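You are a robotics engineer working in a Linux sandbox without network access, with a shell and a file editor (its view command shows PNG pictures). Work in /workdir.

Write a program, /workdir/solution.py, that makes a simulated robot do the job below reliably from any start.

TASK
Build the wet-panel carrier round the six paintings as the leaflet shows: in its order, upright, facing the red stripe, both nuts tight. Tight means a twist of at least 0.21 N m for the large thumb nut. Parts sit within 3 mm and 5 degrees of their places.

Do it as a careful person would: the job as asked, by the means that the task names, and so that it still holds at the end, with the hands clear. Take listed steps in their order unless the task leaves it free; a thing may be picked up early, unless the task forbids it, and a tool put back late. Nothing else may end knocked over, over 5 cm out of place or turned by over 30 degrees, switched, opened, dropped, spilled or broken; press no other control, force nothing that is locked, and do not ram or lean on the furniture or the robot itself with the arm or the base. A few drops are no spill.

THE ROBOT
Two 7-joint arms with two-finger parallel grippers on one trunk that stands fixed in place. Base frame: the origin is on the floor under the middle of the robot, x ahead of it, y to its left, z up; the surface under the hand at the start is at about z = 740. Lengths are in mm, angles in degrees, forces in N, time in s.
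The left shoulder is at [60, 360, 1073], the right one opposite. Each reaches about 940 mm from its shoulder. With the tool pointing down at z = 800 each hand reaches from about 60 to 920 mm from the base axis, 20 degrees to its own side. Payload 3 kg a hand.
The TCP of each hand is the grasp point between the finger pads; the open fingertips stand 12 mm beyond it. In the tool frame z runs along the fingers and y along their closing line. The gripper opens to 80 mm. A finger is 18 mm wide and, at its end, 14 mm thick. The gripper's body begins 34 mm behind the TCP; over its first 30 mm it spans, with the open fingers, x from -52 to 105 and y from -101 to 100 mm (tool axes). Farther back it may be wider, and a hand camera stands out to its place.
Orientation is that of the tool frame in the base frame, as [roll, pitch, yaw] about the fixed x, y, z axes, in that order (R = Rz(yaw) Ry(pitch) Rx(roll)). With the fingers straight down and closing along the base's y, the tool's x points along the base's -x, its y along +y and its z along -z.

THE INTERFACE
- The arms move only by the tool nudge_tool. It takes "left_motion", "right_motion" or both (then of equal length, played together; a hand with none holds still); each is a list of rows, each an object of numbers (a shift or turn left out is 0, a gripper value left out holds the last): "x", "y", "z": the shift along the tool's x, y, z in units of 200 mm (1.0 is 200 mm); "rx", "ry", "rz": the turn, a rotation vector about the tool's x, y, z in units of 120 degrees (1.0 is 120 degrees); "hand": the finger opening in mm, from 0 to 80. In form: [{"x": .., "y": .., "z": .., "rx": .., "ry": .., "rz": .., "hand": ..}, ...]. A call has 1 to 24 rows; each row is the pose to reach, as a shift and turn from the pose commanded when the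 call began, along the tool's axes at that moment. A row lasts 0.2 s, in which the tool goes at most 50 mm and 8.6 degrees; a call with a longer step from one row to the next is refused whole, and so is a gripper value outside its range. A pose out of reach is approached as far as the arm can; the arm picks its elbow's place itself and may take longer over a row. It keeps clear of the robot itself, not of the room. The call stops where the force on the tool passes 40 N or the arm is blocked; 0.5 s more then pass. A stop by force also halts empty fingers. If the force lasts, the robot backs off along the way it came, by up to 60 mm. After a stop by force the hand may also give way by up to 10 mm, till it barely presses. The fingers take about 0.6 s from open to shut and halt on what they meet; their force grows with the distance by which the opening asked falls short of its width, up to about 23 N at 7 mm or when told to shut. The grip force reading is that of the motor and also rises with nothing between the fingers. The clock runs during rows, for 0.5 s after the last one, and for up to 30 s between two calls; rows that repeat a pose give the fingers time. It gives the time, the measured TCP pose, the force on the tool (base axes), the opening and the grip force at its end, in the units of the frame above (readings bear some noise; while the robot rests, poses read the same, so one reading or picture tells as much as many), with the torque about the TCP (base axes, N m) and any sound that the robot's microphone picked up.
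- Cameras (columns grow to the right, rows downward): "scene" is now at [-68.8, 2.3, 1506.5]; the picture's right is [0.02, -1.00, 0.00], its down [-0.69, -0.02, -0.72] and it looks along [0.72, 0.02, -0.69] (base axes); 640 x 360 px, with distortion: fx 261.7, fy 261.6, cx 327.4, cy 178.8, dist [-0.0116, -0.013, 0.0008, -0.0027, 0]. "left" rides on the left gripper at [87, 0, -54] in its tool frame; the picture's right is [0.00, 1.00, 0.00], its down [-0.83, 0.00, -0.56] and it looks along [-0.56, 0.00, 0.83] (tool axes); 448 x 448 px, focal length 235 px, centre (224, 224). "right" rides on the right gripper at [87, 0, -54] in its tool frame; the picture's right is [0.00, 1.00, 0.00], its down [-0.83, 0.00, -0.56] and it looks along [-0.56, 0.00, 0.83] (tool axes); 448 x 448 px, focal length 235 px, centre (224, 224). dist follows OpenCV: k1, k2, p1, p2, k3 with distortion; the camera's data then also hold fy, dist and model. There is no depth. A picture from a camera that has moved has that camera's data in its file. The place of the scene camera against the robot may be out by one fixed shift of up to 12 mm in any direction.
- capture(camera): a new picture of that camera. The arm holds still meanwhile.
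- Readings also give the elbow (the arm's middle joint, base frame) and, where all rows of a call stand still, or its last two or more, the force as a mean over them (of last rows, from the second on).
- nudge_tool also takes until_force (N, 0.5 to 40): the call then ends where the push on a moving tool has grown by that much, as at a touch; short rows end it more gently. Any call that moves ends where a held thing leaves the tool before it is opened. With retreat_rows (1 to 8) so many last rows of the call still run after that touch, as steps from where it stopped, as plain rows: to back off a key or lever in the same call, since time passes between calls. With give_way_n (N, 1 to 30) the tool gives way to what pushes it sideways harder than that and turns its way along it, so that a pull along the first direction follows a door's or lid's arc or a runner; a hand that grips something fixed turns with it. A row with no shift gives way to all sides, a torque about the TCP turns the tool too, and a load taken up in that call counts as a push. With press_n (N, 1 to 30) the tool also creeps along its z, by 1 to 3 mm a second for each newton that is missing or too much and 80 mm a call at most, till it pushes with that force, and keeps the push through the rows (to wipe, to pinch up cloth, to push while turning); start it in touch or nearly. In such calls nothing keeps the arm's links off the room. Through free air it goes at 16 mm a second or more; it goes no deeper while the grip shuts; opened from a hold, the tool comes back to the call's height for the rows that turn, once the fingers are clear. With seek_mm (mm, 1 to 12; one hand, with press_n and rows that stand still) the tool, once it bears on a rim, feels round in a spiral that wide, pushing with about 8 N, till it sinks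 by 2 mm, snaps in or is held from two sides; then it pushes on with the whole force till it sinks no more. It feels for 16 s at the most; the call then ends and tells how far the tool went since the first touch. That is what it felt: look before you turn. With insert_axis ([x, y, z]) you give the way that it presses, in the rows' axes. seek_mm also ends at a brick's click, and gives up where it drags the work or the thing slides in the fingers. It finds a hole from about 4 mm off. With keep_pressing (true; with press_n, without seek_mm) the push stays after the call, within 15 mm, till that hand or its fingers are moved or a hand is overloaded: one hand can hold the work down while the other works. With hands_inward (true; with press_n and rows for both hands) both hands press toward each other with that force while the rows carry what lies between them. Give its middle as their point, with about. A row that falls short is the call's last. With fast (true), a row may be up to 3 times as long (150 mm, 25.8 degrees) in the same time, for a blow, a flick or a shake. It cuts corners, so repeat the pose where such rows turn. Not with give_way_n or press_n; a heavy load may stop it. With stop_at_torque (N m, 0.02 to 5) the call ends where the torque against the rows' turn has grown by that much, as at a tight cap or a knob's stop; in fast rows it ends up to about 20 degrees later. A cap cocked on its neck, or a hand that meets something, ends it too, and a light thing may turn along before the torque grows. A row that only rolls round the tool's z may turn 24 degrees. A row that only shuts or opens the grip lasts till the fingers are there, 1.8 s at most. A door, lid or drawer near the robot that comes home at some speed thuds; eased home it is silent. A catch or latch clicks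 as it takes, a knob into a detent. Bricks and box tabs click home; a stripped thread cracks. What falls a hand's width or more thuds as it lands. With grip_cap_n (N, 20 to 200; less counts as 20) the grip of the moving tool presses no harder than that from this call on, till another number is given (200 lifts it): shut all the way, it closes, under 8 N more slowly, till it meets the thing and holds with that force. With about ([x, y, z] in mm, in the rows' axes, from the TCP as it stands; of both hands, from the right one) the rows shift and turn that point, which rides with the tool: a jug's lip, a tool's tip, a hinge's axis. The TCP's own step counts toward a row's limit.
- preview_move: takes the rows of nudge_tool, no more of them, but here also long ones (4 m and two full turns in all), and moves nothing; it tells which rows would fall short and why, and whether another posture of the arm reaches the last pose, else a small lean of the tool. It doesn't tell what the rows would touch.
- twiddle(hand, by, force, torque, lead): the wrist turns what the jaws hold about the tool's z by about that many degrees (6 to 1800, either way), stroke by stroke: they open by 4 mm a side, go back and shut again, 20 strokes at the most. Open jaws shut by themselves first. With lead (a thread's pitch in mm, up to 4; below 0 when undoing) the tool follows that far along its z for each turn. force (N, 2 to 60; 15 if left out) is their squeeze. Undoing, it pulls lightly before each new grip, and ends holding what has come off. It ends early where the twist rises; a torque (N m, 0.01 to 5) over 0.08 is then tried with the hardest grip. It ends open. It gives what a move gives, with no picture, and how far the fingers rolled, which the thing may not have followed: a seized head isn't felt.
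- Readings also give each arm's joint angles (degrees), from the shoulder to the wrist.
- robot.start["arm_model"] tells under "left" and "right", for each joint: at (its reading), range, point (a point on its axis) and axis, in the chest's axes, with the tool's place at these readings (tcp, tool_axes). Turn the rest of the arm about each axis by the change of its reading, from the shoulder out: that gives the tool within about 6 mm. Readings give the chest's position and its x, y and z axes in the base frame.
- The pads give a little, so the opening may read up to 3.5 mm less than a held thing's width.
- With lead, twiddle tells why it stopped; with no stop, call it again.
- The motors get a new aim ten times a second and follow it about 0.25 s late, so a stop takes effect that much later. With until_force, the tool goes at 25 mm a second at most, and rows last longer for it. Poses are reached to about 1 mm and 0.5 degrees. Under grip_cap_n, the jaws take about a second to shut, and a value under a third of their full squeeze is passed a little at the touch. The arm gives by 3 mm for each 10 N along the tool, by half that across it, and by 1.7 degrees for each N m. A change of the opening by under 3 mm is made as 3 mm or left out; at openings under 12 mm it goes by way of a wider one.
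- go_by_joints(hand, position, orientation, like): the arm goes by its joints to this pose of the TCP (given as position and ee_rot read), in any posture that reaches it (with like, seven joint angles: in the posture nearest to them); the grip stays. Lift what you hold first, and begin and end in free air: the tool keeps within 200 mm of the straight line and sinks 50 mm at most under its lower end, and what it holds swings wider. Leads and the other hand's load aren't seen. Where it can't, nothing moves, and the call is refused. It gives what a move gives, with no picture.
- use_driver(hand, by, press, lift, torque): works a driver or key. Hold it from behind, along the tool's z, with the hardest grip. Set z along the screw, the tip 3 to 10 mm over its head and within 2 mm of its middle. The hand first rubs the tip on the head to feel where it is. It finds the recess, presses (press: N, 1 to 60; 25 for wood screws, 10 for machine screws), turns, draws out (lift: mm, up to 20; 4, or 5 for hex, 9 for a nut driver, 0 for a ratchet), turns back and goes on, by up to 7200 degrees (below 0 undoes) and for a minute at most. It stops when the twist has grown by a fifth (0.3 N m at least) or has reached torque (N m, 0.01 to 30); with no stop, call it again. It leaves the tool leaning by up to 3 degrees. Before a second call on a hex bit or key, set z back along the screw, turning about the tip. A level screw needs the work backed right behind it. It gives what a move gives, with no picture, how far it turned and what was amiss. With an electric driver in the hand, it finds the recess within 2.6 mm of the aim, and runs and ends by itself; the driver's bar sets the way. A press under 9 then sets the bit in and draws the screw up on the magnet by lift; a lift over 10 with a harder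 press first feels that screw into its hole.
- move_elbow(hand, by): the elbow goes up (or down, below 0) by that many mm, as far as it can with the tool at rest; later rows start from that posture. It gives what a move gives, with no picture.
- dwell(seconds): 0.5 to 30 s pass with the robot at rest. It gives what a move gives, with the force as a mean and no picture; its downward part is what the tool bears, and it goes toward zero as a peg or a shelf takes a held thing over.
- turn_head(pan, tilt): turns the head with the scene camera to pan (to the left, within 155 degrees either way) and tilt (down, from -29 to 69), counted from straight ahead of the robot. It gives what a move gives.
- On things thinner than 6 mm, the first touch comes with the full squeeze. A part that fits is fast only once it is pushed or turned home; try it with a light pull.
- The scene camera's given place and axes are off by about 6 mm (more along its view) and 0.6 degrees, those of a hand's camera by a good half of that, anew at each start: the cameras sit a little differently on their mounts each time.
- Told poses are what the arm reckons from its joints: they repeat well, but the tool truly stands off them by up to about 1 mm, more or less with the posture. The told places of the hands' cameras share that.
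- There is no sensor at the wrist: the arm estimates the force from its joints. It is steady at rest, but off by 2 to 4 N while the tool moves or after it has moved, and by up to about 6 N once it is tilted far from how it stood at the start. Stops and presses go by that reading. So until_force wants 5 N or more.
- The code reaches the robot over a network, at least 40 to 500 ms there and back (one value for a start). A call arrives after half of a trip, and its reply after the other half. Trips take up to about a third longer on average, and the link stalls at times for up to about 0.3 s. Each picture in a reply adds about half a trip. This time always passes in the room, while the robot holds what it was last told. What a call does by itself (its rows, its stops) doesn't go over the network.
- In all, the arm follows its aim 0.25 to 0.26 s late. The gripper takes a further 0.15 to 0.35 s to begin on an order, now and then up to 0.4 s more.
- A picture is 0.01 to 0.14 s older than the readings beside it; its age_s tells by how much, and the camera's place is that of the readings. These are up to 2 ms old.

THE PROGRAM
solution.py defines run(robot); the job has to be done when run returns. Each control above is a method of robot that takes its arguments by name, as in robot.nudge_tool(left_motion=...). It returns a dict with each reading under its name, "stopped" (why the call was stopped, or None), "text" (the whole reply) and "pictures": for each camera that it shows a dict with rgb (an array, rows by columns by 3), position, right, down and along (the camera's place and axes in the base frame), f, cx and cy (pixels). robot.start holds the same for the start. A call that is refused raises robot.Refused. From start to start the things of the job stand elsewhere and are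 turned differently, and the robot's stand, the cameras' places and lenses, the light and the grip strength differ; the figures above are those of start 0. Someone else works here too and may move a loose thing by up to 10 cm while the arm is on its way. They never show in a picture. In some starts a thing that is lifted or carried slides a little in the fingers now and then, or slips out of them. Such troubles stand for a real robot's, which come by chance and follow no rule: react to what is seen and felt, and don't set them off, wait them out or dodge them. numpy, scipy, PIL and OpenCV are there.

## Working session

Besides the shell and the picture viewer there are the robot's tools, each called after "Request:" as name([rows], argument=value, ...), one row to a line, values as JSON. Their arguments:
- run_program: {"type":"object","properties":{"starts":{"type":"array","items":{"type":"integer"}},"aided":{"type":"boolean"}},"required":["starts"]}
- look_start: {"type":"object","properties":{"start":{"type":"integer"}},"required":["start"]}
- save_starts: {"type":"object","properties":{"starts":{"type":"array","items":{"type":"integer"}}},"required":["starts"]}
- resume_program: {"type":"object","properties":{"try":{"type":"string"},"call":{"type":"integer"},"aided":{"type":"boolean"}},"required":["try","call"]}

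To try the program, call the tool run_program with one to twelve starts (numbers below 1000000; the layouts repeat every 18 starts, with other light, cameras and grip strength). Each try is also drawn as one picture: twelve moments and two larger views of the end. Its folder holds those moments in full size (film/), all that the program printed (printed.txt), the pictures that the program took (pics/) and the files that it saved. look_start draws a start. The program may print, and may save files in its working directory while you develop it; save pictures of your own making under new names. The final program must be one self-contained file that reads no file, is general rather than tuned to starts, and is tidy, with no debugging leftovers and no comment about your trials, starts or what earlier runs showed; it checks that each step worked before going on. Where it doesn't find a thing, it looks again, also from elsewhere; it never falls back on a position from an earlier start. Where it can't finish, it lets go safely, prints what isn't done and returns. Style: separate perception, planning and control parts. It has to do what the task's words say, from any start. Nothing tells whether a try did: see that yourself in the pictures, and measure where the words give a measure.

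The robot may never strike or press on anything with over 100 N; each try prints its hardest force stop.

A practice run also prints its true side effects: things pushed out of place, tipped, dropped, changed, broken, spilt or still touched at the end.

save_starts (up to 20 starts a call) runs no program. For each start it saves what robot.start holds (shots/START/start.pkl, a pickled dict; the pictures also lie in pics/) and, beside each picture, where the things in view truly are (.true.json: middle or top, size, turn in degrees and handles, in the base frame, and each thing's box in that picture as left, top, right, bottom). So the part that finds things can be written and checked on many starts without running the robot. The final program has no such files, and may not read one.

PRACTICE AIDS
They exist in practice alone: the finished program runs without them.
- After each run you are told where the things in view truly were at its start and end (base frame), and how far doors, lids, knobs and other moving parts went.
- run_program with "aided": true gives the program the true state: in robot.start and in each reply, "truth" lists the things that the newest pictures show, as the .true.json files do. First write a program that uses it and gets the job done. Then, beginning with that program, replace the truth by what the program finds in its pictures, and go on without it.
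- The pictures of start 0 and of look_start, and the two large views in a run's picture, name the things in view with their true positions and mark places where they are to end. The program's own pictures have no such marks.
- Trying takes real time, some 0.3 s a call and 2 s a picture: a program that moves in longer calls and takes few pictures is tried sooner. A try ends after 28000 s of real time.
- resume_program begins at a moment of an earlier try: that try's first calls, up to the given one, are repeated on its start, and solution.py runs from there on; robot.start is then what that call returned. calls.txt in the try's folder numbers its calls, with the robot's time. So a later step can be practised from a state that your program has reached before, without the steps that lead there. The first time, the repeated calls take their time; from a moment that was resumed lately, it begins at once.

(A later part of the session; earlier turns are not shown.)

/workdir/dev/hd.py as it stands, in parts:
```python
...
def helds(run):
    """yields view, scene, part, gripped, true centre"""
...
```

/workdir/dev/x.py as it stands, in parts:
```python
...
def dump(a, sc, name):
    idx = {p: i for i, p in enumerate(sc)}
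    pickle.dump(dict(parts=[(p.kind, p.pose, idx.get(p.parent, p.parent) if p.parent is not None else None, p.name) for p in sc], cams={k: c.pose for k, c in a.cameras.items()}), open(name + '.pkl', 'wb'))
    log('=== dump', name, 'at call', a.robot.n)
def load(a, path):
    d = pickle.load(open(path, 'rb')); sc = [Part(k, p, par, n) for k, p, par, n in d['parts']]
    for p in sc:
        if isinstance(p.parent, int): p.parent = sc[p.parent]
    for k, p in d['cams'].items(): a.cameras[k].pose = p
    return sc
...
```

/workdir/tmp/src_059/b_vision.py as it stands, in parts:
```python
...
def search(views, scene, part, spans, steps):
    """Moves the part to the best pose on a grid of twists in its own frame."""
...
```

```bash
cd /workdir; sed -n 255,513p src/c_finding.py
```

```text
        paintings[row].name = list(HUES)[column] + " painting"
    DEBUG.append(("colours", np.array(shares)))  #dbg
    return np.array(shares)[rows, columns].min()


WORK_AREA = ((300, -740), (1020, 740))
THINGS = ("rack", "rack", "handle", "bar", "stand", "stand", "nut", "nut")
FOUND = 0.55


def turn_round(part):
    part.pose = part.pose @ frame(yaw=180)


def read_details(views, parts):
    """Settles what the outlines leave open: the sides of the stripe, the grooves and the pictures, and the colours.

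    Returns whether the stripe and the colours were plain to see.
    """
    floor = next(part for part in parts if part.kind == "floor")
    if stripe_lead(views, parts, floor) < 0:
        turn_round(floor)
    for part in parts:
        if part.kind == "wall" and groove_lead(views, parts, part) < -0.08:
            turn_round(part)
        if part.kind == "painting" and faces_backward(views, parts, part):
            turn_round(part)
    clearness = name_paintings(views, parts, [part for part in parts if part.kind == "painting"])
    DEBUG.append(("details", stripe_lead(views, parts, floor), clearness))  #dbg
    return stripe_lead(views, parts, floor) > 0.04 and clearness > 0.15


def first_scene(views):
    """All the things of the job as the views show them, and the names of those that they leave in doubt."""
    floor, share = find_floor(views, WORK_AREA)
    parts, doubts = [floor], [] if share >= FOUND else ["floor"]
    for kind in THINGS:
        group = new_group(kind)
        share = locate(group, views, parts, Overhead(views, WORK_AREA, parts))
        if share < FOUND:
            doubts.append(kind)
            continue
        parts += group
        if kind != "nut":
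            calibrate(views, parts, (2, 1))
    if not doubts and not read_details(views, parts):
        doubts.append("colours")
    leaflet, middle = new_group("leaflet"), floor.pose[:2, 3]
    if locate(leaflet, views, parts, Overhead(views, (middle + (100, -450), middle + (560, 450)), parts, 1000)) > 0.45:
        parts += leaflet
    return parts, doubts


def table_area(views, parts):
    """The corners of a rectangle that is all table, and the x of the table's front edge if that shows.

    The rectangle is that round the parts, widened toward the table's edges.
    """
    corners = np.concatenate([apply(part.world(), box_corners(np.array(part.shape.bounds)))[:, :2]
                              for part in parts if part.kind != "leaflet"])
    inner = np.array([corners.min(0), corners.max(0)])
    area, front = inner.copy(), None
    for side, axis in ((0, 0), (0, 1), (1, 1)):
        outward, strip = 2 * side - 1, inner.copy()
        strip[:, axis] = np.sort(inner[side, axis] + outward * np.array([-15, 285]))
        lines = Overhead(views, strip, parts).level(0)[..., 0] * (2 * axis - 1)
        places = strip[0, axis] + Overhead.CELL * np.flatnonzero(np.percentile(lines, 35, axis=1 - axis) > 0.15)
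        if len(places):
            edge = places[outward * places < (outward * places).min() + 8].mean()
            area[side, axis] = outward * max(outward * edge - 17, outward * inner[side, axis])
            front = edge if axis == 0 else front
    return area, front


def bases_of(parts):
    return [part for part in parts if part.parent is None and part.kind != "leaflet"]


def group_of(parts, base):
    return [base] + [part for part in parts if part.base is base and part is not base]


def refind(views, parts, base):
    """Fits a thing on the table anew, with all that it bears, if the views show it near its place. Returns their support."""
    pose = base.pose
    search(views, parts, base, sliding(base, 9, 5), (1.2, 1.2, 1, 1, 1, 1))
    refine(views, parts, {base: sliding(base)}, tolerances=(1.5, 1.0))
    share, amount = support(views, parts, *group_of(parts, base))
    DEBUG.append(("follow", base.kind, share))  #dbg
    if share < FOUND or amount < 8:
        base.pose = pose
    return share * (base.pose is not pose)


def follow_up(views, parts):
    """Fits the known things anew, and looks all over for those that have gone or fit poorly. Returns the ones not found."""
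    shares = {base: refind(views, parts, base) for base in bases_of(parts)}
    gone = [base for base in shares if not shares[base] and (len(group_of(parts, base)) > 1 or base.kind not in ("rack", "stand"))]
    for base in gone + [base for base in shares if base.kind in SMALL and 0 < shares[base] < 0.68]:
        group, pose = group_of(parts, base), base.pose
        known = [part for part in parts if part.base is not base and part.base not in gone]
        locate(group, views, known, Overhead(views, WORK_AREA, known))
        if support(views, known + group, *group)[0] < max(FOUND, shares[base] + 0.05):
            base.pose = pose
            continue
        gone = [thing for thing in gone if thing is not base]
        if base.kind == "floor" and stripe_lead(views, parts, base) < 0:
            turn_round(base)
    return gone


# =====================================================================================
# Perception: finding what has fallen
# =====================================================================================

# The ways in which a part that has fallen may lie, and the heights of the table, the holders and the carrier under it.
ATTITUDES = {"painting": [frame(roll=roll) for roll in (0, 20, 40, 60, 77, 90)] + [frame(pitch=8, roll=90)],
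             "guard": [frame(roll=roll) for roll in (0, 30, 60, 90)] + [frame(pitch=8, roll=90)],
             "wall": [frame(pitch=pitch) for pitch in (0, 81, 90, 99, -81, -90, -99)],
             "bar": [frame(), frame(roll=180)], "handle": [frame(), frame(roll=100)], "nut": [frame()]}
LEVELS = (0, 18)
ANYHOW = (6, 6, 6, 6, 6, 4)
Guess = namedtuple("Guess", "gain share parent pose")


def middle_of(part):
    return apply(part.world(), np.mean(part.shape.bounds, axis=0))


def glimpse(view, point):
    """How large things at a point appear in a view; 0 if it doesn't show the point."""
    pixel, depth = view.project(point[None])
    return float(view.shows(pixel, 25)[0]) / np.linalg.norm(point - view.eye[:3, 3]) * (depth[0] > 30)


def best_views(views, point, count=6):
    return sorted(views, key=lambda view: -glimpse(view, point))[:count]


def holder_places(parts, part):
    """The free places that a part may have dropped into, each as a holder and a pose on it."""
    places = [(floor_of(parts), raised(seats[0], (THREAD_START - NUT_SEAT) * (name == "nut")))
              for name, step in LEAFLET if name == part.name for seats in step]
    if part.kind == "wall":
        places += [(stand, frame(z=STAND_HEIGHT, yaw=yaw)) for stand in of_kind(parts, "stand") for yaw in (0, 180)]
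    if part.kind in PANELS:
        places += [(rack, frame(0, y, SLOT_FLOOR)) for rack in of_kind(parts, "rack") for y in SLOT_Y]
    return [(holder, pose) for holder, pose in places
            if not any(thing is not part and thing.parent is holder and np.abs(thing.pose - pose)[1:3, 3].max() < 10
                       and (thing.kind in PANELS or abs(thing.pose[0, 3] - pose[0, 3]) < 10) for thing in parts)]


def at_rest(part, others):
    """Whether a part lies on the table or on the other solids, and not in them."""
    solids = Solids([(part.pose, part.shape.boxes)])
    return solids.lowest() > TABLE - 4 and -9 < min(solids.lowest() - TABLE, solids.gap_to(others)) < 4


def weigh(views, parts, part, bonus=0.0):
    """The guess that a part is where it is put; its gain tells how much better the views are explained with it than without."""
    others = [thing for thing in parts if thing is not part]
    near = [thing for thing in others if np.linalg.norm(middle_of(thing) - middle_of(part)) < 220]
    gain = evidence(views, parts, part, *near) - (evidence(views, others, *near) if near else 0)
    if part.kind == "painting":
        gain -= 400 * max(0.2 - hue_shares(views, parts, part)[part.name], 0)
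    return Guess(gain + bonus, support(views, parts, part)[0], part.parent, part.pose)


def holder_guesses(views, parts, part):
    for part.parent, pose in holder_places(parts, part):
        for shift in range(-40, 41, 20) if part.parent.kind == "rack" else [0]:
            part.pose = pose @ frame(x=shift)
            near = best_views(views, middle_of(part))
            if part.parent.kind == "rack":
                search(near, parts, part, (10, 0, 0, 5, 0, 0), (1, 1, 1, 0.5, 1, 1))
            refine(near, parts, {part: (0.7, 0.7, 0.2, 0.7, 0.3, 0.3)}, tolerances=(1.5, 1.0))
            yield weigh(near, parts, part, 10)


def free_guesses(views, parts, part, spot, span, expected):
    """Guesses for a part that lies anyhow within a span of a spot, among them the pose that it is expected at."""
    others = Solids((thing.world(), thing.shape.boxes) for thing in parts if thing is not part)
    overhead = Overhead(best_views(views, np.r_[spot, TABLE], 8), (spot - span, spot + span), [])
    part.parent, poses = None, [expected]
    for attitude, level in itertools.product(ATTITUDES[part.kind], LEVELS):
        rest = raised(attitude, level - Solids([(attitude, part.shape.boxes)]).lowest())
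        likely = overhead.likely_poses([part], 40, range(0, 360, 4), rest)
        poses += [pose for pose in likely if Solids([(pose, part.shape.boxes)]).gap_to(others) > -12][:5]
    for part.pose in poses:
        near = best_views(views, middle_of(part))
        refine(near, parts, {part: ANYHOW}, tolerances=(4, 3, 2, 1))
        apart = all(np.linalg.norm(middle_of(thing) - middle_of(part)) > 8 for thing in parts if thing is not part)
        if apart and at_rest(part, others):
            yield weigh(near, parts, part)


def sky_lead(views, scene, painting):
    """How much paler the side that should be painted is along its top than along its foot; nan if it doesn't show."""
    paleness = []
    for heights in (range(78, 95, 4), range(18, 35, 4)):
        strip = [(x, -2.3, z) for x in range(-66, 67, 4) for z in heights]
        colours = colours_at(facing(views, painting, -1), scene, painting, strip).reshape(-1, 3)
        paleness.append(known_mean(colours.min(1) / (colours.max(1) + 5), np.nan))
    return paleness[0] - paleness[1]


def choose_twin(views, parts, panel, expected):
    """Of the four poses of a panel that have the same outline, takes the one that its picture and its past suggest."""
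    middle, answers = frame(z=panel.shape.bounds[1][2] / 2), []
    for panel.pose in [panel.pose @ middle @ turn @ inverse(middle)
                       for turn in (frame(), frame(yaw=180), frame(roll=180), frame(pitch=180))]:
        likeness = (np.sum(panel.world()[:3, :3] * expected[:3, :3]) - 1) / 2
        lead = np.nan_to_num(sky_lead(views, parts, panel), nan=0.08) if panel.kind == "painting" else panel.world()[2, 2]
        answers.append((lead + 0.06 * likeness, panel.pose))
    DEBUG.append(("twins", [a[0] for a in answers]))  #dbg
    panel.pose = max(answers, key=lambda answer: answer[0])[1]


def levelled(part, axis):
    """A loose part's pose, turned about its middle till an axis of its own is vertical."""
    up, middle = part.pose[:3, :3] @ axis * np.sign(part.pose[2, :3] @ axis), middle_of(part)
    turn = unit(np.cross(up, Z) + 1e-12) * np.degrees(np.arccos(min(up[2], 1.0)))
    return from_twist(np.r_[middle, turn]) @ frame(*-middle) @ part.pose


def on_table(part, pose):
    return raised(pose, TABLE - Solids([(pose, part.shape.boxes)]).lowest())


def find_fallen(views, parts, part, expected, spots, span):
    """Looks for a part in the free holders and round the spots, one after the other. False if it isn't found."""
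    before, ends = (part.parent, part.pose), (part.world(), expected)
    found = list(holder_guesses(views, parts, part))
    for spot in spots:
        found += free_guesses(views, parts, part, spot, span, expected)
        if any(guess.share > 0.78 and guess.gain > 45 for guess in found):
            break
    DEBUG.append(("fallen", sorted(found, key=lambda guess: -guess.gain)))  #dbg

    def credit(guess):
        place = Part(part.kind, guess.pose, guess.parent).world()
        return guess.gain - max(min(np.linalg.norm((place - end)[:2, 3]) for end in ends) - 120, 0) / 15

    best = max(found, key=credit, default=None)
    if best is None or credit(best) < 15 or best.share < 0.45:
        part.parent, part.pose = before
        return False
    part.parent, part.pose = best.parent, best.pose
    if part.kind in PANELS:
        choose_twin(best_views(views, middle_of(part)), parts, part, expected)
    steepest = np.eye(3)[np.argmax(np.abs(part.pose[2, :3]))]
    if part.parent is None and abs(part.pose[2, :3] @ steepest) > np.cos(np.radians(3.5)):
        part.pose = levelled(part, steepest)
        if abs(on_table(part, part.pose) - part.pose)[2, 3] < 3:
            part.pose = on_table(part, part.pose)
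    return True


DEBUG = []  #dbg
```

```bash
cd /workdir; for r in runs/04[5-9]_* runs/05*_*; do [ -f $r/log.txt ] && echo "$(basename $r) $(grep -c seek_mm $r/log.txt)/$(grep -c '^N nut ' $r/log.txt)"; done | grep -v "/0" | tr '\n' ' '; echo; for r in runs/060_*; do echo -n "$(basename $r): "; awk '{d=$2-p; p=$2; if ($4=="nudge_tool" && d>7.5 && $1>450) printf "%s(%.0f) ", $1, d}' $r/calls.txt; echo; done; grep -h -B7 -A3 seek_mm runs/05[5-9]*/log.txt | cut -c1-330 | head -50
```

```text
045_start108 2/2 045_start109 1/2 045_start112 2/2 045_start113 1/2 045_start118 0/2 045_start119 0/2 045_start120 1/2 046_start123 0/2 048_start111 0/2 048_start113 0/2 048_start114 0/2 048_start115 1/2 048_start116 0/2 048_start117 1/1 048_start122 1/2 048_start123 1/2 048_start124 1/2 048_start125 2/2 054_start138 0/2 054_start139 1/2 054_start140 1/2 054_start141 1/2 054_start142 0/2 054_start143 1/2 054_start144 1/2 054_start145 1/2 054_start146 1/2 054_start147 1/2 054_start148 1/2 056_start156 0/2 056_start157 1/2 056_start158 2/4 056_start159 0/2 056_start160 1/2 056_start161 1/2 056_start162 1/2 056_start163 1/2 059_start158 0/2 059_start172 1/2 059_start173 0/2 059_start174 1/2 
060_start175: 
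060_start176: 
060_start177: 
060_start178: 552(8) 
060_start179: 
060_start180: 
060_start181: 
060_start182: 
060_start183: 647(16) 671(8) 681(15) 
060_start184: 
060_start185: 
060_start186: 
  #679 nudge l 1  [716.1, -45.5, 911.4] [179.8, 1.1, -33.7] F [1.8, 1.5, 1.0] M [-0.21, 0.1, 0.01] gap 26.6 q [  31   53    2   60   -1   68 -181] t 991.1 
  #680 nudge l 1  [716.0, -45.5, 913.3] [179.8, 1.0, -33.7] F [2.8, 1.3, -0.6] M [-0.2, 0.42, -0.02] gap 26.6 q [  31   53    2   60   -1   68 -181] t 991.8 
  #681 nudge l 10 {'until_force': 6.0} [715.5, -45.6, 906.4] [179.8, 1.1, -33.7] F [1.8, 1.6, 1.8] M [-0.23, 0.22, 0.03] gap 26.6 q [  31   53    2   61   -2   67 -181] t 994.0 stopped in row 8 (left hand): the force on the tool changed by as much as was asked; the commanded pose now lies on the row's line, as far along as the t
      stopped in row 8 (left hand): the force on the tool changed by as much as was asked; the commanded pose now lies on the row's line, as far along as the tool got
  #682 nudge l 1  [715.6, -45.6, 906.4] [179.8, 1.1, -33.7] F [1.7, 1.5, 1.6] M [-0.22, 0.23, 0.03] gap 26.6 q [  31   53    2   61   -2   67 -181] t 994.7 
  #683 nudge l 6 {'until_force': 6.0} [715.5, -46.5, 906.3] [179.8, 1.1, -33.7] F [1.5, 0.4, 0.2] M [-0.03, 0.1, 0.09] gap 26.6 q [  30   53    2   61   -2   67 -181] t 996.3 stopped in row 5 (left hand): the force on the tool changed by as much as was asked; the commanded pose now lies on the row's line, as far along as the too
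      stopped in row 5 (left hand): the force on the tool changed by as much as was asked; the commanded pose now lies on the row's line, as far along as the tool got
  #684 nudge l 3 {'press_n': 6.0, 'seek_mm': 5.0} [715.3, -43.9, 896.5] [179.9, 1.2, -33.6] F [0.0, 0.0, 4.4] M [-0.1, -0.05, 0.01] gap 26.6 q [  30   54    2   62   -2   66 -181] t 1000.6 stopped in row 3 (left hand): it sank and bears again, or is held from two sides; the commanded pose is now the measured one
      the left tool went since the first touch: [-0.3, 2.6, -10.0] | stopped in row 3 (left hand): it sank and bears again, or is held from two sides; the commanded pose is now the measured one
N nut -2.8
  #685 nudge l 1  [715.3, -43.8, 896.4] [179.9, 1.2, -33.6] F [0.1, 0.2, 3.8] M [-0.05, -0.05, -0.05] gap 37.8 q [  30   54    2   62   -2   66 -181] t 1001.7 
--
N held nut k 9 [0.63 0.75] [ 3.  -3.7  1.3] T d[ 2.5  0.3 -3.6] yaw -39.8 tilt 0
N over nut [-0.   0.  -0.1  0.   0.6 -0. ] 0.9 base [-0.  -0.3  0. ] T d[ 2.5  0.3 -3.6] yaw -39.8 tilt 0
  #1294 nudge r 2  [565.7, 43.0, 906.8] [-179.8, 1.1, -164.2] F [-2.3, -0.7, 3.2] M [-0.14, -0.41, 0.12] gap 26.6 q [ 38  28   1 106  -1  46  24] t 1612.0 
  #1295 nudge r 1  [564.6, 42.6, 907.1] [-179.8, 1.0, -164.2] F [-1.4, -0.3, 0.7] M [-0.05, -0.4, 0.13] gap 26.6 q [ 38  27   1 106  -1  46  24] t 1612.8 
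  #1296 nudge r 1  [565.2, 43.2, 907.0] [-179.8, 1.0, -164.2] F [-2.8, -0.5, 3.6] M [-0.05, -0.4, 0.1] gap 26.6 q [ 38  27   1 106  -1  46  24] t 1613.5 
  #1297 nudge r 10 {'until_force': 6.0} [565.2, 43.1, 907.0] [-179.8, 1.0, -164.2] F [-1.5, -0.7, 1.2] M [-0.03, -0.37, 0.13] gap 26.6 q [ 38  27   1 106  -1  46  24] t 1614.9 stopped in row 4 (right hand): the force on the tool changed by as much as was asked; the commanded pose now lies on the row's line, as far along as the t
      stopped in row 4 (right hand): the force on the tool changed by as much as was asked; the commanded pose now lies on the row's line, as far along as the tool got
  #1298 nudge r 3 {'press_n': 6.0, 'seek_mm': 5.0} [562.4, 43.3, 897.0] [-179.9, 1.1, -164.1] F [-0.8, -0.2, 2.1] M [0.05, -0.18, 0.3] gap 26.6 q [ 38  28   1 107  -1  44  24] t 1620.8 stopped in row 3 (right hand): it sank and bears again, or is held from two sides; the commanded pose is now the measured one
      the right tool went since the first touch: [-2.8, 0.1, -10.0] | stopped in row 3 (right hand): it sank and bears again, or is held from two sides; the commanded pose is now the measured one
N nut 3.7
  #1299 nudge r 2  [562.3, 42.8, 904.9] [-179.9, 1.1, -164.1] F [-1.3, -0.1, 0.0] M [0.03, -0.21, -0.05] gap 26.6 q [ 38  27   1 107  -1  45  24] t 1621.8 
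--
N hold nut k 0 [0.85 0.85] [-0.1  0.1  1.3] T d[ 2.2  1.1 -4. ] yaw -39.9 tilt 0
N over nut [-0.   0.   0.1  0.   1.3 -0. ] 0.88 base [ 0.1 -0.3 -0. ] T d[ 2.2  1.1 -3.9] yaw -39.9 tilt 0
  #1303 nudge r 1  [564.6, 41.6, 907.1] [-179.8, 2.0, -163.6] F [-1.3, -0.4, 3.4] M [0.06, -0.24, 0.12] gap 26.6 q [ 38  27   1 107  -2  44  24] t 1625.3 
  #1304 nudge r 1  [564.5, 41.6, 907.1] [-179.8, 2.0, -163.7] F [-1.2, -0.3, 1.6] M [0.08, -0.27, 0.12] gap 26.6 q [ 38  27   1 107  -2  44  24] t 1626.1 
  #1305 nudge r 1  [564.5, 42.1, 907.0] [-179.8, 2.0, -163.7] F [-1.2, -2.1, 4.0] M [0.08, -0.24, 0.12] gap 26.6 q [ 38  27   1 107  -2  44  24] t 1626.9 
  #1306 nudge r 10 {'until_force': 6.0} [564.4, 42.1, 907.0] [-179.8, 2.0, -163.6] F [-1.4, -0.9, 1.6] M [0.15, -0.25, 0.11] gap 26.6 q [ 38  27   1 107  -2  44  24] t 1628.2 stopped in row 4 (right hand): the force on the tool changed by as much as was asked; the commanded pose now lies on the row's line, as far along as the to
      stopped in row 4 (right hand): the force on the tool changed by as much as was asked; the commanded pose now lies on the row's line, as far along as the tool got
  #1307 nudge r 3 {'press_n': 6.0, 'seek_mm': 5.0} [561.2, 42.0, 897.1] [-179.9, 2.1, -163.6] F [-0.7, -1.9, 2.0] M [-0.13, -0.17, 0.27] gap 26.6 q [ 38  27   1 108  -2  43  24] t 1633.9 stopped in row 3 (right hand): it sank and bears again, or is held from two sides; the commanded pose is now the measured one
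      the right tool went since the first touch: [-3.3, -0.2, -9.9] | stopped in row 3 (right hand): it sank and bears again, or is held from two sides; the commanded pose is now the measured one
N nut 3.6
  #1308 nudge r 2  [560.8, 41.8, 905.2] [-179.9, 2.1, -163.6] F [-1.5, -1.8, 0.9] M [0.03, -0.09, 0.11] gap 26.6 q [ 38  27   1 108  -2  44  24] t 1635.1 
--
N over nut [ 0.1  0.   0.7  0.   0.6 -0. ] 0.76 base [ 0.1  0.3 -0.1] T d[ 1.   0.3 -0.2] yaw 86.3 tilt 0
  #552 nudge r 1  [583.3, -41.2, 910.9] [-179.8, 0.4, 30.2] F [0.0, 1.1, -1.4] M [-0.08, -0.04, 0.16] gap 27.4 q [  29   23    2  113   -1   45 -178] t 821.7 
  #553 nudge r 10 {'until_force': 6.0} [583.3, -41.3, 907.6] [-179.8, 0.4, 30.2] F [-0.3, 0.9, -0.9] M [-0.05, -0.02, 0.24] gap 27.4 q [  29   23    2  113   -1   45 -178] t 823.4 stopped in row 5 (right hand): the force on the tool changed by as much as was asked; the commanded pose now lies on the row's line, as far along as t
      stopped in row 5 (right hand): the force on the tool changed by as much as was asked; the commanded pose now lies on the row's line, as far along as the tool got
  #554 nudge r 1  [583.3, -41.3, 907.6] [-179.8, 0.4, 30.2] F [-0.4, 0.9, -0.8] M [-0.05, -0.03, 0.24] gap 27.4 q [  29   23    2  113   -1   45 -178] t 824.2 
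  #555 nudge r 7 {'until_force': 6.0} [583.3, -41.3, 907.6] [-179.8, 0.4, 30.2] F [-0.4, 0.8, -0.7] M [-0.04, -0.05, 0.22] gap 27.4 q [  29   23    2  113   -1   45 -178] t 825.5 stopped in row 4 (right hand): the force on the tool changed by as much as was asked; the commanded pose now lies on the row's line, as far along as th
      stopped in row 4 (right hand): the force on the tool changed by as much as was asked; the commanded pose now lies on the row's line, as far along as the tool got
  #556 nudge r 3 {'press_n': 6.0, 'seek_mm': 5.0} [582.5, -42.7, 897.6] [179.9, 0.4, 30.2] F [1.6, 0.5, -0.4] M [0.02, 0.21, 0.14] gap 27.4 q [  29   24    2  113   -1   44 -178] t 829.3 stopped in row 3 (right hand): it sank and bears again, or is held from two sides; the commanded pose is now the measured one
      the right tool went since the first touch: [-1.2, -1.6, -10.0] | stopped in row 3 (right hand): it sank and bears again, or is held from two sides; the commanded pose is now the measured one
N nut -0.1
  #557 nudge r 1  [582.5, -42.7, 897.5] [179.9, 0.4, 30.2] F [0.9, 0.4, -0.1] M [0.03, 0.17, 0.15] gap 38.4 q [  29   24    2  113   -1   43 -178] t 830.5 
--
N over nut [ 0.1  0.   0.3  0.  -0.6 -0. ] 0.87 base [ 0.7 -0.4  0. ] T d[2.1 1.9 2. ] yaw -17.6 tilt 2
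  #619 nudge l 1  [775.0, 118.2, 912.5] [-179.9, 1.0, 37.6] F [0.2, -0.1, 2.2] M [-0.14, -0.21, 0.06] gap 26.7 q [  18   48    0   69    0   63 -124] t 983.3 
```

```bash
cd /workdir; cat > dev/t101.py <<'E'
import glob,re,numpy as np
for f in sorted(glob.glob('/workdir/runs/0[45]*/log.txt')):
    if int(f.split('/')[-2][:3])<45: continue
    L=open(f).read().split('\n')
    for i,l in enumerate(L):
        if l.startswith('N nut '):
            j=i
            while not L[j].startswith('N over nut'): j-=1
            T=L[j].split('T d')[-1][:18] if 'T d' in L[j] else ''
            seg=L[j:i]; moves=[x for x in seg if x.startswith('  #')]
            def pose(x):
                m=re.search(r'\[(-?[\d.]+), (-?[\d.]+), (-?[\d.]+)\] \[(-?[\d.]+), (-?[\d.]+), (-?[\d.]+)\]',x); return np.array(m.groups(),float)
            k=next(k for k,x in enumerate(moves) if 'until_force' in x); a=pose(moves[k-1]); b=pose(moves[-1]); yaw=np.radians(a[5])
            R=np.array([[np.cos(yaw),np.sin(yaw)],[-np.sin(yaw),np.cos(yaw)]]); sk=[x for x in moves if 'seek' in x]
            t=lambda x: float(re.search(r' t ([\d.]+)',x).group(1))
            print(f.split('/')[-2][:3],f.split('/')[-2][9:],moves[0].split()[2],'first stop %5.1f'%(pose(moves[k])[2]-a[2]),'moved',np.round(R@(b-a)[:2],1),'SEEK %.0fs'%(t(moves[-1])-t(moves[-2])) if sk else '',l[6:],'|',re.sub(r' +',' ',L[j][11:].split('T d')[0]))
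E
python dev/t101.py
```

```text
045 108 r first stop  -3.8 moved [-0.2  1. ] SEEK 3s -0.1 | [ 0.1 -0. 0.4 0. 0.6 0. ] 0.61 base [ 0.5 0.1 -0. ] 
045 108 l first stop  -2.7 moved [-0.3  1.7] SEEK 4s -0.1 | [ 0. -0. 0.2 -0. 0.7 0. ] 0.64 base [-0.2 0.2 -0. ] 
045 109 l first stop  -4.4 moved [-1.  -0.8] SEEK 4s -2.2 | [-0.2 0. -0.3 -0. 0.6 0. ] 0.84 base [ 0.4 -0.3 -0. ] 
045 109 r first stop  -4.2 moved [ 0.6 -0.6]  0.2 | [-0.1 -0. -0.3 0. 0.8 -0. ] 0.7 base [-0.1 -0.1 -0. ] 
045 112 l first stop  -4.0 moved [1.2 0.3] SEEK 4s -0.6 | [ 0. 0. 0.5 -0. 1.3 0. ] 0.63 base [-0.3 -0.6 0. ] 
045 112 r first stop  -1.9 moved [ 1.8 -1.5] SEEK 6s 0.6 | [-0.1 0. 0.1 -0. 0.4 -0. ] 0.67 base [-0.5 -0.2 -0.1] 
045 113 l first stop  -2.9 moved [-1.6  1.8] SEEK 4s -0.2 | [-0.1 0. -0.1 0. 0.5 0. ] 0.63 base [ 0.2 0.2 -0.1] 
045 113 l first stop  -4.5 moved [-0.6  0.7]  -0.6 | [ 0. -0. 0.3 0. 1.3 -0. ] 0.68 base [-0.1 0.1 0. ] 
045 118 l first stop -13.4 moved [-0.7  0.2]  0.0 | [-0. 0. 0.4 0. 0.9 -0. ] 0.68 base [-0.5 -0.2 0. ] 
045 118 l first stop -13.9 moved [0.3 0.3]  -1.3 | [0.1 0. 0.8 0. 0.9 0. ] 0.76 base [ 0.1 -0.1 -0. ] 
045 119 l first stop -13.3 moved [-0.3 -0.2]  -0.5 | [-0. 0. 0.3 -0. 1.2 -0. ] 0.92 base [ 0.1 -0.2 0. ] 
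045 119 r first stop -12.0 moved [-0.  -0.1]  0.1 | [-0. -0. 0.2 0. 0.6 -0. ] 0.61 base [ 0.2 -0.3 -0.1] 
045 120 l first stop -13.0 moved [-0.2  0.4]  -0.6 | [ 0.1 0. 0.3 -0. 0.9 -0. ] 0.96 base [ 0.4 -0.2 -0. ] 
045 120 r first stop  -3.6 moved [-1.1 -0.8] SEEK 3s -0.4 | [-0.1 0. 0. 0. 1.2 0. ] 0.91 base [ 0.1 -0.1 0. ] 
046 123 r first stop -13.0 moved [0.1 0.4]  0.2 | [-0.1 0. -0. 0. 1.2 0. ] 0.81 base [-0.2 -0.3 -0. ] 
046 123 l first stop -13.5 moved [-0.5  0.2]  -0.8 | [-0. 0. 0.4 0. 1.2 -0. ] 0.8 base [ 0.1 -0.6 -0. ] 
048 111 r first stop -12.6 moved [-0.4 -0.1]  0.3 | [-0. -0. 0.1 -0. 1.6 -0. ] 0.81 base [ 0.1 -0.1 -0. ] 
048 111 r first stop  -4.5 moved [-2.3  1.1]  -1.0 | [ 0.1 -0. 0. -0. 0.1 -0. ] 0.81 base [ 0.2 0.1 -0.1] 
048 113 l first stop -14.4 moved [-0.6  0.3]  -0.8 | [ 0.1 -0. 0.7 -0. 1.2 0. ] 0.79 base [ 0.6 -0. 0. ] 
048 113 l first stop -13.8 moved [-0.1  0.2]  -0.6 | [ 0. -0. 0.2 0. 0.7 -0. ] 0.85 base [-0.5 -0.1 0. ] 
048 114 r first stop  -4.5 moved [0.1 0.6]  -0.2 | [ 0.1 0. 0.6 -0. 0.5 0. ] 0.72 base [ 0.4 -0.7 -0.1] 
048 114 r first stop -12.2 moved [-0.4 -0.5]  0.1 | [-0. 0. 0.2 0. 0.8 0. ] 0.73 base [ 0.1 -0.3 -0. ] 
048 115 r first stop  -3.6 moved [-1.8  0.1] SEEK 5s -1.4 | [-0.1 -0. -0.5 0. 0.5 0. ] 0.78 base [-0. 0.1 0.1] 
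048 115 l first stop  -3.5 moved [ 1.1 -0.1]  -0.4 | [ 0.1 -0. 0.6 -0. 0.4 0. ] 0.61 base [-0.2 0.3 0. ] 
048 116 l first stop -14.4 moved [ 0.6 -0.3]  -0.7 | [ 0.1 0. 0.9 -0. 0.7 0. ] 0.71 base [0. 0. 0.] 
048 116 r first stop -12.3 moved [ 0.1 -0.1]  -0.1 | [-0.1 0. 0.2 -0. 1.1 0. ] 0.91 base [ 0.2 -0.2 0.1] 
048 117 r first stop  -4.2 moved [-3.   0.6] SEEK 6s -1.6 | [-0.1 0. -0.4 -0. -0.3 -0. ] 0.88 base [ 0.3 -0.5 0. ] 
048 122 r first stop -14.1 moved [0.  0.2]  -0.6 | [-0.1 -0. 0. 0. 1.1 -0. ] 0.81 base [-0.5 0. -0. ] 
048 122 l first stop  -3.6 moved [-0.3  0.6] SEEK 4s -0.4 | [-0. 0. 0.4 0. 1.3 -0. ] 0.71 base [ 0.3 -0.1 0.3] 
048 123 r first stop -13.0 moved [-0.1 -0. ]  -0.1 | [ 0. 0. 0.3 0. 0.8 -0. ] 0.75 base [-0. -0.3 -0. ] 
048 123 l first stop  -2.7 moved [1.1 0.3] SEEK 4s -1.0 | [ 0.1 0. 0.8 0. 1.4 -0. ] 0.63 base [ 0.7 -0.4 0. ] 
048 124 r first stop  -2.1 moved [ 1.  -1.1]  0.2 | [-0.1 0. 0.1 0. 1.3 -0. ] 0.69 base [-0.4 0.1 -0. ] 
048 124 l first stop  -5.4 moved [-3.2  0.2] SEEK 5s -2.6 | [-0. -0. -0.2 -0. 0.1 -0. ] 0.75 base [ 0.2 0.2 -0.1] 
048 125 l first stop  -6.3 moved [-3.5  1.8] SEEK 16s -1.7 | [ 0.1 0. 0.1 -0. 0.1 0. ] 0.8 base [ 0. 0. -0.] 
048 125 r first stop  -5.8 moved [-1.9  0.6] SEEK 3s -1.3 | [ 0.1 0. 0.4 -0. 0.3 -0. ] 0.9 base [ 0.1 -0.3 0.2] 
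054 138 l first stop -13.0 moved [-1.  -0.2]  -0.5 | [-0. 0. 0.3 -0. 0.6 0. ] 0.59 base [-0. 0.3 0.1] 
054 138 r first stop  -4.4 moved [-0.9  0.5]  -1.1 | [ 0.1 -0. 0.7 -0. 1.1 -0. ] 0.89 base [1.1 0.1 0. ] 
054 139 l first stop -13.6 moved [0.  0.5]  -0.1 | [ 0. -0. 0.4 -0. 1.3 -0. ] 0.79 base [-0.1 0.3 0. ] 
054 139 l first stop  -4.3 moved [-2.  -0.3] SEEK 5s -1.1 | [ 0. -0. 0. -0. -0.3 0. ] 0.89 base [ 0.1 0.3 -0.1] 
054 140 r first stop -12.1 moved [-0.1 -0.3]  0.1 | [-0.1 -0. 0.1 0. 1.4 -0. ] 0.83 base [-0.2 0. -0. ] 
054 140 l first stop  -4.6 moved [-0.1 -1.2] SEEK 5s -0.8 | [0.1 0. 0.6 0. 1.2 0. ] 0.9 base [ 0.8 -0.4 -0.1] 
054 141 r first stop -12.8 moved [0.3 0. ]  0.3 | [-0. 0. 0.2 0. 1.5 -0. ] 0.8 base [-0.1 -0.1 -0. ] 
054 141 l first stop  -3.0 moved [ 0.9 -0.3] SEEK 4s -0.1 | [0.1 0. 0.5 0. 0.5 0. ] 0.5 base [ 1. -0.2 0.1] 
054 142 r first stop -13.5 moved [-0.5 -0.7]  -0.1 | [-0.1 -0. 0.2 -0. 0.9 -0. ] 0.72 base [-0.1 -0.1 -0.1] 
054 142 l first stop -13.9 moved [-0.7 -0. ]  -0.9 | [-0. -0. -0.3 -0. -0.1 0. ] 0.81 base [ 1.2 0. -0.2] 
054 143 l first stop -13.5 moved [-0.2 -0.1]  -0.1 | [ 0.1 0. 0.7 0. 1.3 -0. ] 0.81 base [ 0.1 -0.4 -0.1] 
054 143 r first stop  -4.3 moved [-2.1  0.4] SEEK 4s -1.6 | [-0. -0. -0. -0. 0.8 0. ] 0.84 base [ 0.5 0.1 -0. ] 
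054 144 r first stop  -3.2 moved [ 0.5 -1.6] SEEK 4s 0.1 | [-0. 0. 0.3 -0. 1.2 -0. ] 0.8 base [ 1.1 -0. 0. ] 
054 144 l first stop -11.5 moved [0.3 0.3]  0.4 | [ 0. -0. 0.6 0. 1. -0. ] 0.81 base [-0.2 0. -0. ] 
054 145 l first stop  -2.9 moved [ 0.9 -0.6] SEEK 4s -1.0 | [ 0. 0. 0.4 0. 1.1 -0. ] 0.74 base [ 1. -0.6 0.1] 
054 145 r first stop -12.8 moved [1.3 0.5]  -0.0 | [-0. 0. 0.2 0. 1.1 0. ] 0.69 base [-0.3 -0.2 -0. ] 
054 146 r first stop  -3.2 moved [0.1 1.7]  0.1 | [-0.1 -0. 0.2 0. 1.5 0. ] 0.79 base [0.2 0.1 0. ] 
054 146 l first stop  -5.5 moved [-1.5  1.7] SEEK 4s -2.8 | [-0.1 0. -0.1 -0. 0.8 0. ] 0.67 base [-0. -0.1 -0. ] 
054 147 r first stop  -5.5 moved [-3.   1.3] SEEK 6s -1.5 | [ 0. 0. 0.1 -0. -0.6 -0. ] 0.91 base [-0.1 0.3 0.1] 
054 147 r first stop -12.3 moved [ 0.2 -0.1]  -0.2 | [-0. 0. 0.4 0. 1.7 -0. ] 0.8 base [ 0.8 -0.1 -0. ] 
054 148 l first stop  -3.2 moved [1.2 0.1] SEEK 3s -1.1 | [ 0.1 -0. 1. -0. 1.6 0. ] 0.89 base [-0.1 -0. -0. ] 
054 148 r first stop -13.4 moved [ 0.3 -0.4]  -0.9 | [-0.2 -0. -0.4 0. -1. 0. ] 0.6 base [ 0.5 0.8 -0. ] 
056 156 r first stop -13.5 moved [-0.8 -0.4]  -0.6 | [ 0.1 -0. 0.6 -0. 1.2 -0. ] 0.87 base [-0. 0.1 0. ] 
056 156 l first stop -13.7 moved [ 0.3 -0.7]  -0.3 | [ 0.1 0. 0.6 -0. 0.3 -0. ] 0.87 base [-1.1 0.2 0.1] 
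056 157 l first stop  -6.9 moved [-1.5  0.9] SEEK 4s -2.8 | [-0. -0. -0. -0. 0.4 -0. ] 0.89 base [-0.1 0.2 0. ] 
056 157 l first stop -13.0 moved [-0.4  0.3]  -0.3 | [-0.1 0. -0.3 -0. 0.2 0. ] 0.85 base [ 0.9 -0.1 -0. ] 
056 158 r first stop   0.0 moved [ 2.7 -0.9] SEEK 6s 3.7 | [-0. 0. -0.1 0. 0.6 -0. ] 0.9 base [-0. -0.3 0. ] 
056 158 r first stop   0.0 moved [ 3.2 -0.8] SEEK 6s 3.6 | [-0. 0. 0.1 0. 1.3 -0. ] 0.88 base [ 0.1 -0.3 -0. ] 
056 158 r first stop -11.7 moved [-0.3 -0.2]  0.8 | [-0.2 0. -1. 0. -0.8 -0. ] 0.61 base [-0.3 -0.2 -0. ] 
056 158 l first stop -13.4 moved [-0.   0.2]  -0.4 | [-0.1 -0. 0. 0. 1.6 -0. ] 0.73 base [-0.6 0.1 -0. ] 
056 159 r first stop -11.8 moved [-0.7 -0.1]  0.2 | [-0. 0. 0.3 0. 1.2 -0. ] 0.77 base [-0.3 -0.3 0. ] 
056 159 l first stop -14.2 moved [-0.2  0. ]  -0.1 | [ 0.1 0. 0.6 0. 0.9 -0. ] 0.63 base [ 1.4 -0.5 -0.1] 
056 160 r first stop  -3.3 moved [-1.4 -0.9] SEEK 4s -0.1 | [ 0.1 0. 0.7 0. 0.6 -0. ] 0.76 base [ 0.1 0.3 -0.1] 
056 160 l first stop -13.3 moved [0.  0.6]  -0.7 | [-0. -0. 0.2 0. 0.6 0. ] 0.66 base [0.8 0.1 0. ] 
056 161 l first stop  -5.0 moved [-1.8  0.3] SEEK 4s -2.6 | [ 0.1 0. 0.3 0. -0.6 -0. ] 0.87 base [ 0.7 -0.4 0. ] 
056 161 r first stop  -4.7 moved [ 0.1 -0.2]  -0.1 | [0. 0. 0.5 0. 0.5 0. ] 0.69 base [ 1.2 -0.1 -0.1] 
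056 162 r first stop  -3.4 moved [ 0.2 -0.7] SEEK 3s -0.0 | [-0. 0. 0.4 0. 1. 0. ] 0.91 base [ 0.6 -0.3 -0. ] 
056 162 l first stop -12.8 moved [-0.6 -0.2]  -0.7 | [-0. 0. 0. -0. 1.1 0. ] 0.82 base [ 0. -0.1 0.1] 
056 163 l first stop  -5.7 moved [-3.7  0.2] SEEK 6s -2.6 | [ 0.1 0. -0. -0. -0. 0. ] 0.9 base [ 0.7 0. -0.1] 
056 163 r first stop -13.5 moved [ 0.1 -0.1]  0.0 | [ 0. -0. 0.4 -0. 1.1 0. ] 0.82 base [ 0.1 0.1 -0. ] 
059 158 r first stop -12.8 moved [-0.6 -0.6]  -0.2 | [ 0. 0. 0.2 0. 0.9 -0. ] 0.78 base [ 0.1 -0.4 0. ] 
059 158 l first stop -13.3 moved [ 0.1 -0.1]  -0.2 | [ 0. 0. 0.5 -0. 1. -0. ] 0.59 base [ 0.3 0. -0.1] 
059 172 l first stop  -3.1 moved [-1.3  0.8] SEEK 4s -0.2 | [0. 0. 0.7 0. 1.2 0. ] 0.84 base [-0.3 -0.3 0. ] 
059 172 l first stop  -4.1 moved [ 0.3 -0.9]  -0.6 | [ 0. 0. 0.8 -0. 0.2 -0. ] 0.82 base [-0.6 -0.1 -0.1] 
059 173 l first stop -13.2 moved [0.4 0.2]  -0.5 | [ 0.1 0. 0.8 -0. 1.3 0. ] 0.76 base [-0.1 -0.1 0. ] 
059 173 r first stop -12.8 moved [ 0.1 -0.2]  0.2 | [-0. -0. 0.2 -0. 0.2 -0. ] 0.6 base [1.1 0.1 0.1] 
059 174 l first stop  -4.8 moved [-1.3 -1.1] SEEK 4s -2.2 | [ 0.2 -0. 0.6 0. -1. 0. ] 0.85 base [-0.6 0.5 0. ] 
059 174 r first stop -12.9 moved [-0.5  0.3]  -0.4 | [-0.1 0. 0. -0. 1.1 -0. ] 0.96 base [-0.2 -0.1 0. ] 
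```

```bash
cd /workdir; grep -n "VIEW_SLACK =" src/*.py; grep -n "def calibrate" -A16 src/c_finding.py; grep -n "def pads" -A8 src/a_model.py; grep -n "def floor_shape" -A14 src/a_model.py; cat > dev/t102.py <<'E'
"""collect nut placements: view, state, final tool"""
from h import *
import re
out=[]
for f in sorted(glob.glob('/workdir/runs/0[45]*/log.txt')):
    run=os.path.dirname(f)
    if int(f.split('/')[-2][:3])<48 or not os.path.exists(run+'/helds.pkl') or '056_start158' in f: continue
    L=open(f).read().split('\n'); idx=[i for i,l in enumerate(L) if l.startswith('N nut ')]
    if not idx: continue
    S=pickle.load(open(run+'/shots.pkl','rb')); H={h[0]:h for h in pickle.load(open(run+'/helds.pkl','rb'))}
    for i in idx:
        j=i
        while 'capture' not in L[j]: j-=1
        shot=int(L[j].split()[-1]); moves=[x for x in L[j+1:i] if x.startswith('  #')]
        pose=lambda x: np.array(re.search(r'\[(-?[\d.]+), (-?[\d.]+), (-?[\d.]+)\] \[(-?[\d.]+), (-?[\d.]+), (-?[\d.]+)\]',x).groups(),float)
        k=next(k for k,x in enumerate(moves) if 'until_force' in x)
        rel=next(x for x in L[i:] if x.startswith('  #'))
        # the look at the nut on the table and the one just after lifting
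        out.append(dict(run=run[-12:],shot=S[shot],before=S[shot-1],table=S[shot-2],held=H[shot],start=pose(moves[k-1]),stop=pose(moves[k]),end=pose(moves[-1]),rel=pose(rel),seek=any('seek' in x for x in moves),h=float(L[i][6:])))
pickle.dump(out,open('../tmp/nuts.pkl','wb')); print(len(out))
E
cd dev; python t102.py
```

```text
src/c_finding.py:123:VIEW_SLACK = (0.5, 0.5, 0.5, 0.06, 0.06, 0.06)
141:def calibrate(views, scene, tolerances):
142-    """Fits the cameras' mounts together with the things that stand on the table."""
143-    freedoms = {part: sliding(part, 4, 3) for part in scene if part.parent is None}
144-    freedoms.update({view.camera: MOUNT_SLACK for view in views})
145-    refine(views, scene, freedoms, tolerances=tolerances)
146-
147-
148-def find_floor(views, area):
149-    """Finds the floor with cameras that aren't calibrated yet, and calibrates them on it."""
150-    floor, cameras, answers = Part("floor", frame(z=TABLE)), {view.camera for view in views}, []
151-    for floor.pose in Overhead(views, area, []).likely_poses([floor], 3, range(0, 180, 4)):
152-        for camera in cameras:
153-            camera.pose = np.eye(4)
154-        calibrate(views, [floor], (7, 5, 4, 3, 2, 1))
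155-        answers.append((group_support(views, [floor], [floor]), floor.pose, {camera: camera.pose for camera in cameras}))
156-    DEBUG.append(("floor", [a[:2] for a in answers]))  #dbg
157-    share, floor.pose, mounts = max(answers, key=lambda answer: answer[0])
291:def pads(pose):
292-    """The tool's frame, turned about the closing line till its z points to the foot of a part held at this pose."""
293-    return frame(pitch=np.degrees(np.arctan2(-pose[0, 2], -pose[2, 2])))
294-
295-
296-class Part(Posed):
297-    """A thing on the table: its pose counts from its parent, which is another part, a hand's name or None."""
298-
299-    def __init__(self, kind, pose, parent=None, name=None):
170:def floor_shape():
171-    shape = Shape().block(-116, 116, -83, 83, 0, FLOOR_TOP)
172-    for side in (-1, 1):
173-        shape.rectangle(side * WALL_X - 4.35, side * WALL_X + 4.35, -50.3, 50.3, FLOOR_TOP, dark_inside=True)
174-        shape.solid((side * ROD_X - 2.1, -2.1, FLOOR_TOP), (side * ROD_X + 2.1, 2.1, ROD_TOP))
175-        shape.round_bar((side * ROD_X, 0, FLOOR_TOP), (side * ROD_X, 0, ROD_TOP - 2), 3.0)
176-    shape.edge((-60, -74, FLOOR_TOP), (60, -74, FLOOR_TOP), dark=-Y)
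177-    return shape.within(shape.boxes[0], *[((x - 5, -5, 0), (x + 5, 5, ROD_TOP)) for x in (-ROD_X, ROD_X)])
178-
179-
180-def wall_shape():
181-    root = 8 - GROOVE_DEPTH
182-    shape = Shape().solid((-8, -76, 0), (root, 76, WALL_HEIGHT)).block(-4, 4, -50, 50, -TENON, 0)
183-    limits = np.r_[-76, np.sort(np.r_[GROOVE_Y - GROOVE_WIDTH / 2, GROOVE_Y + GROOVE_WIDTH / 2]), 76]
184-    for z in (0, WALL_HEIGHT):
63
```

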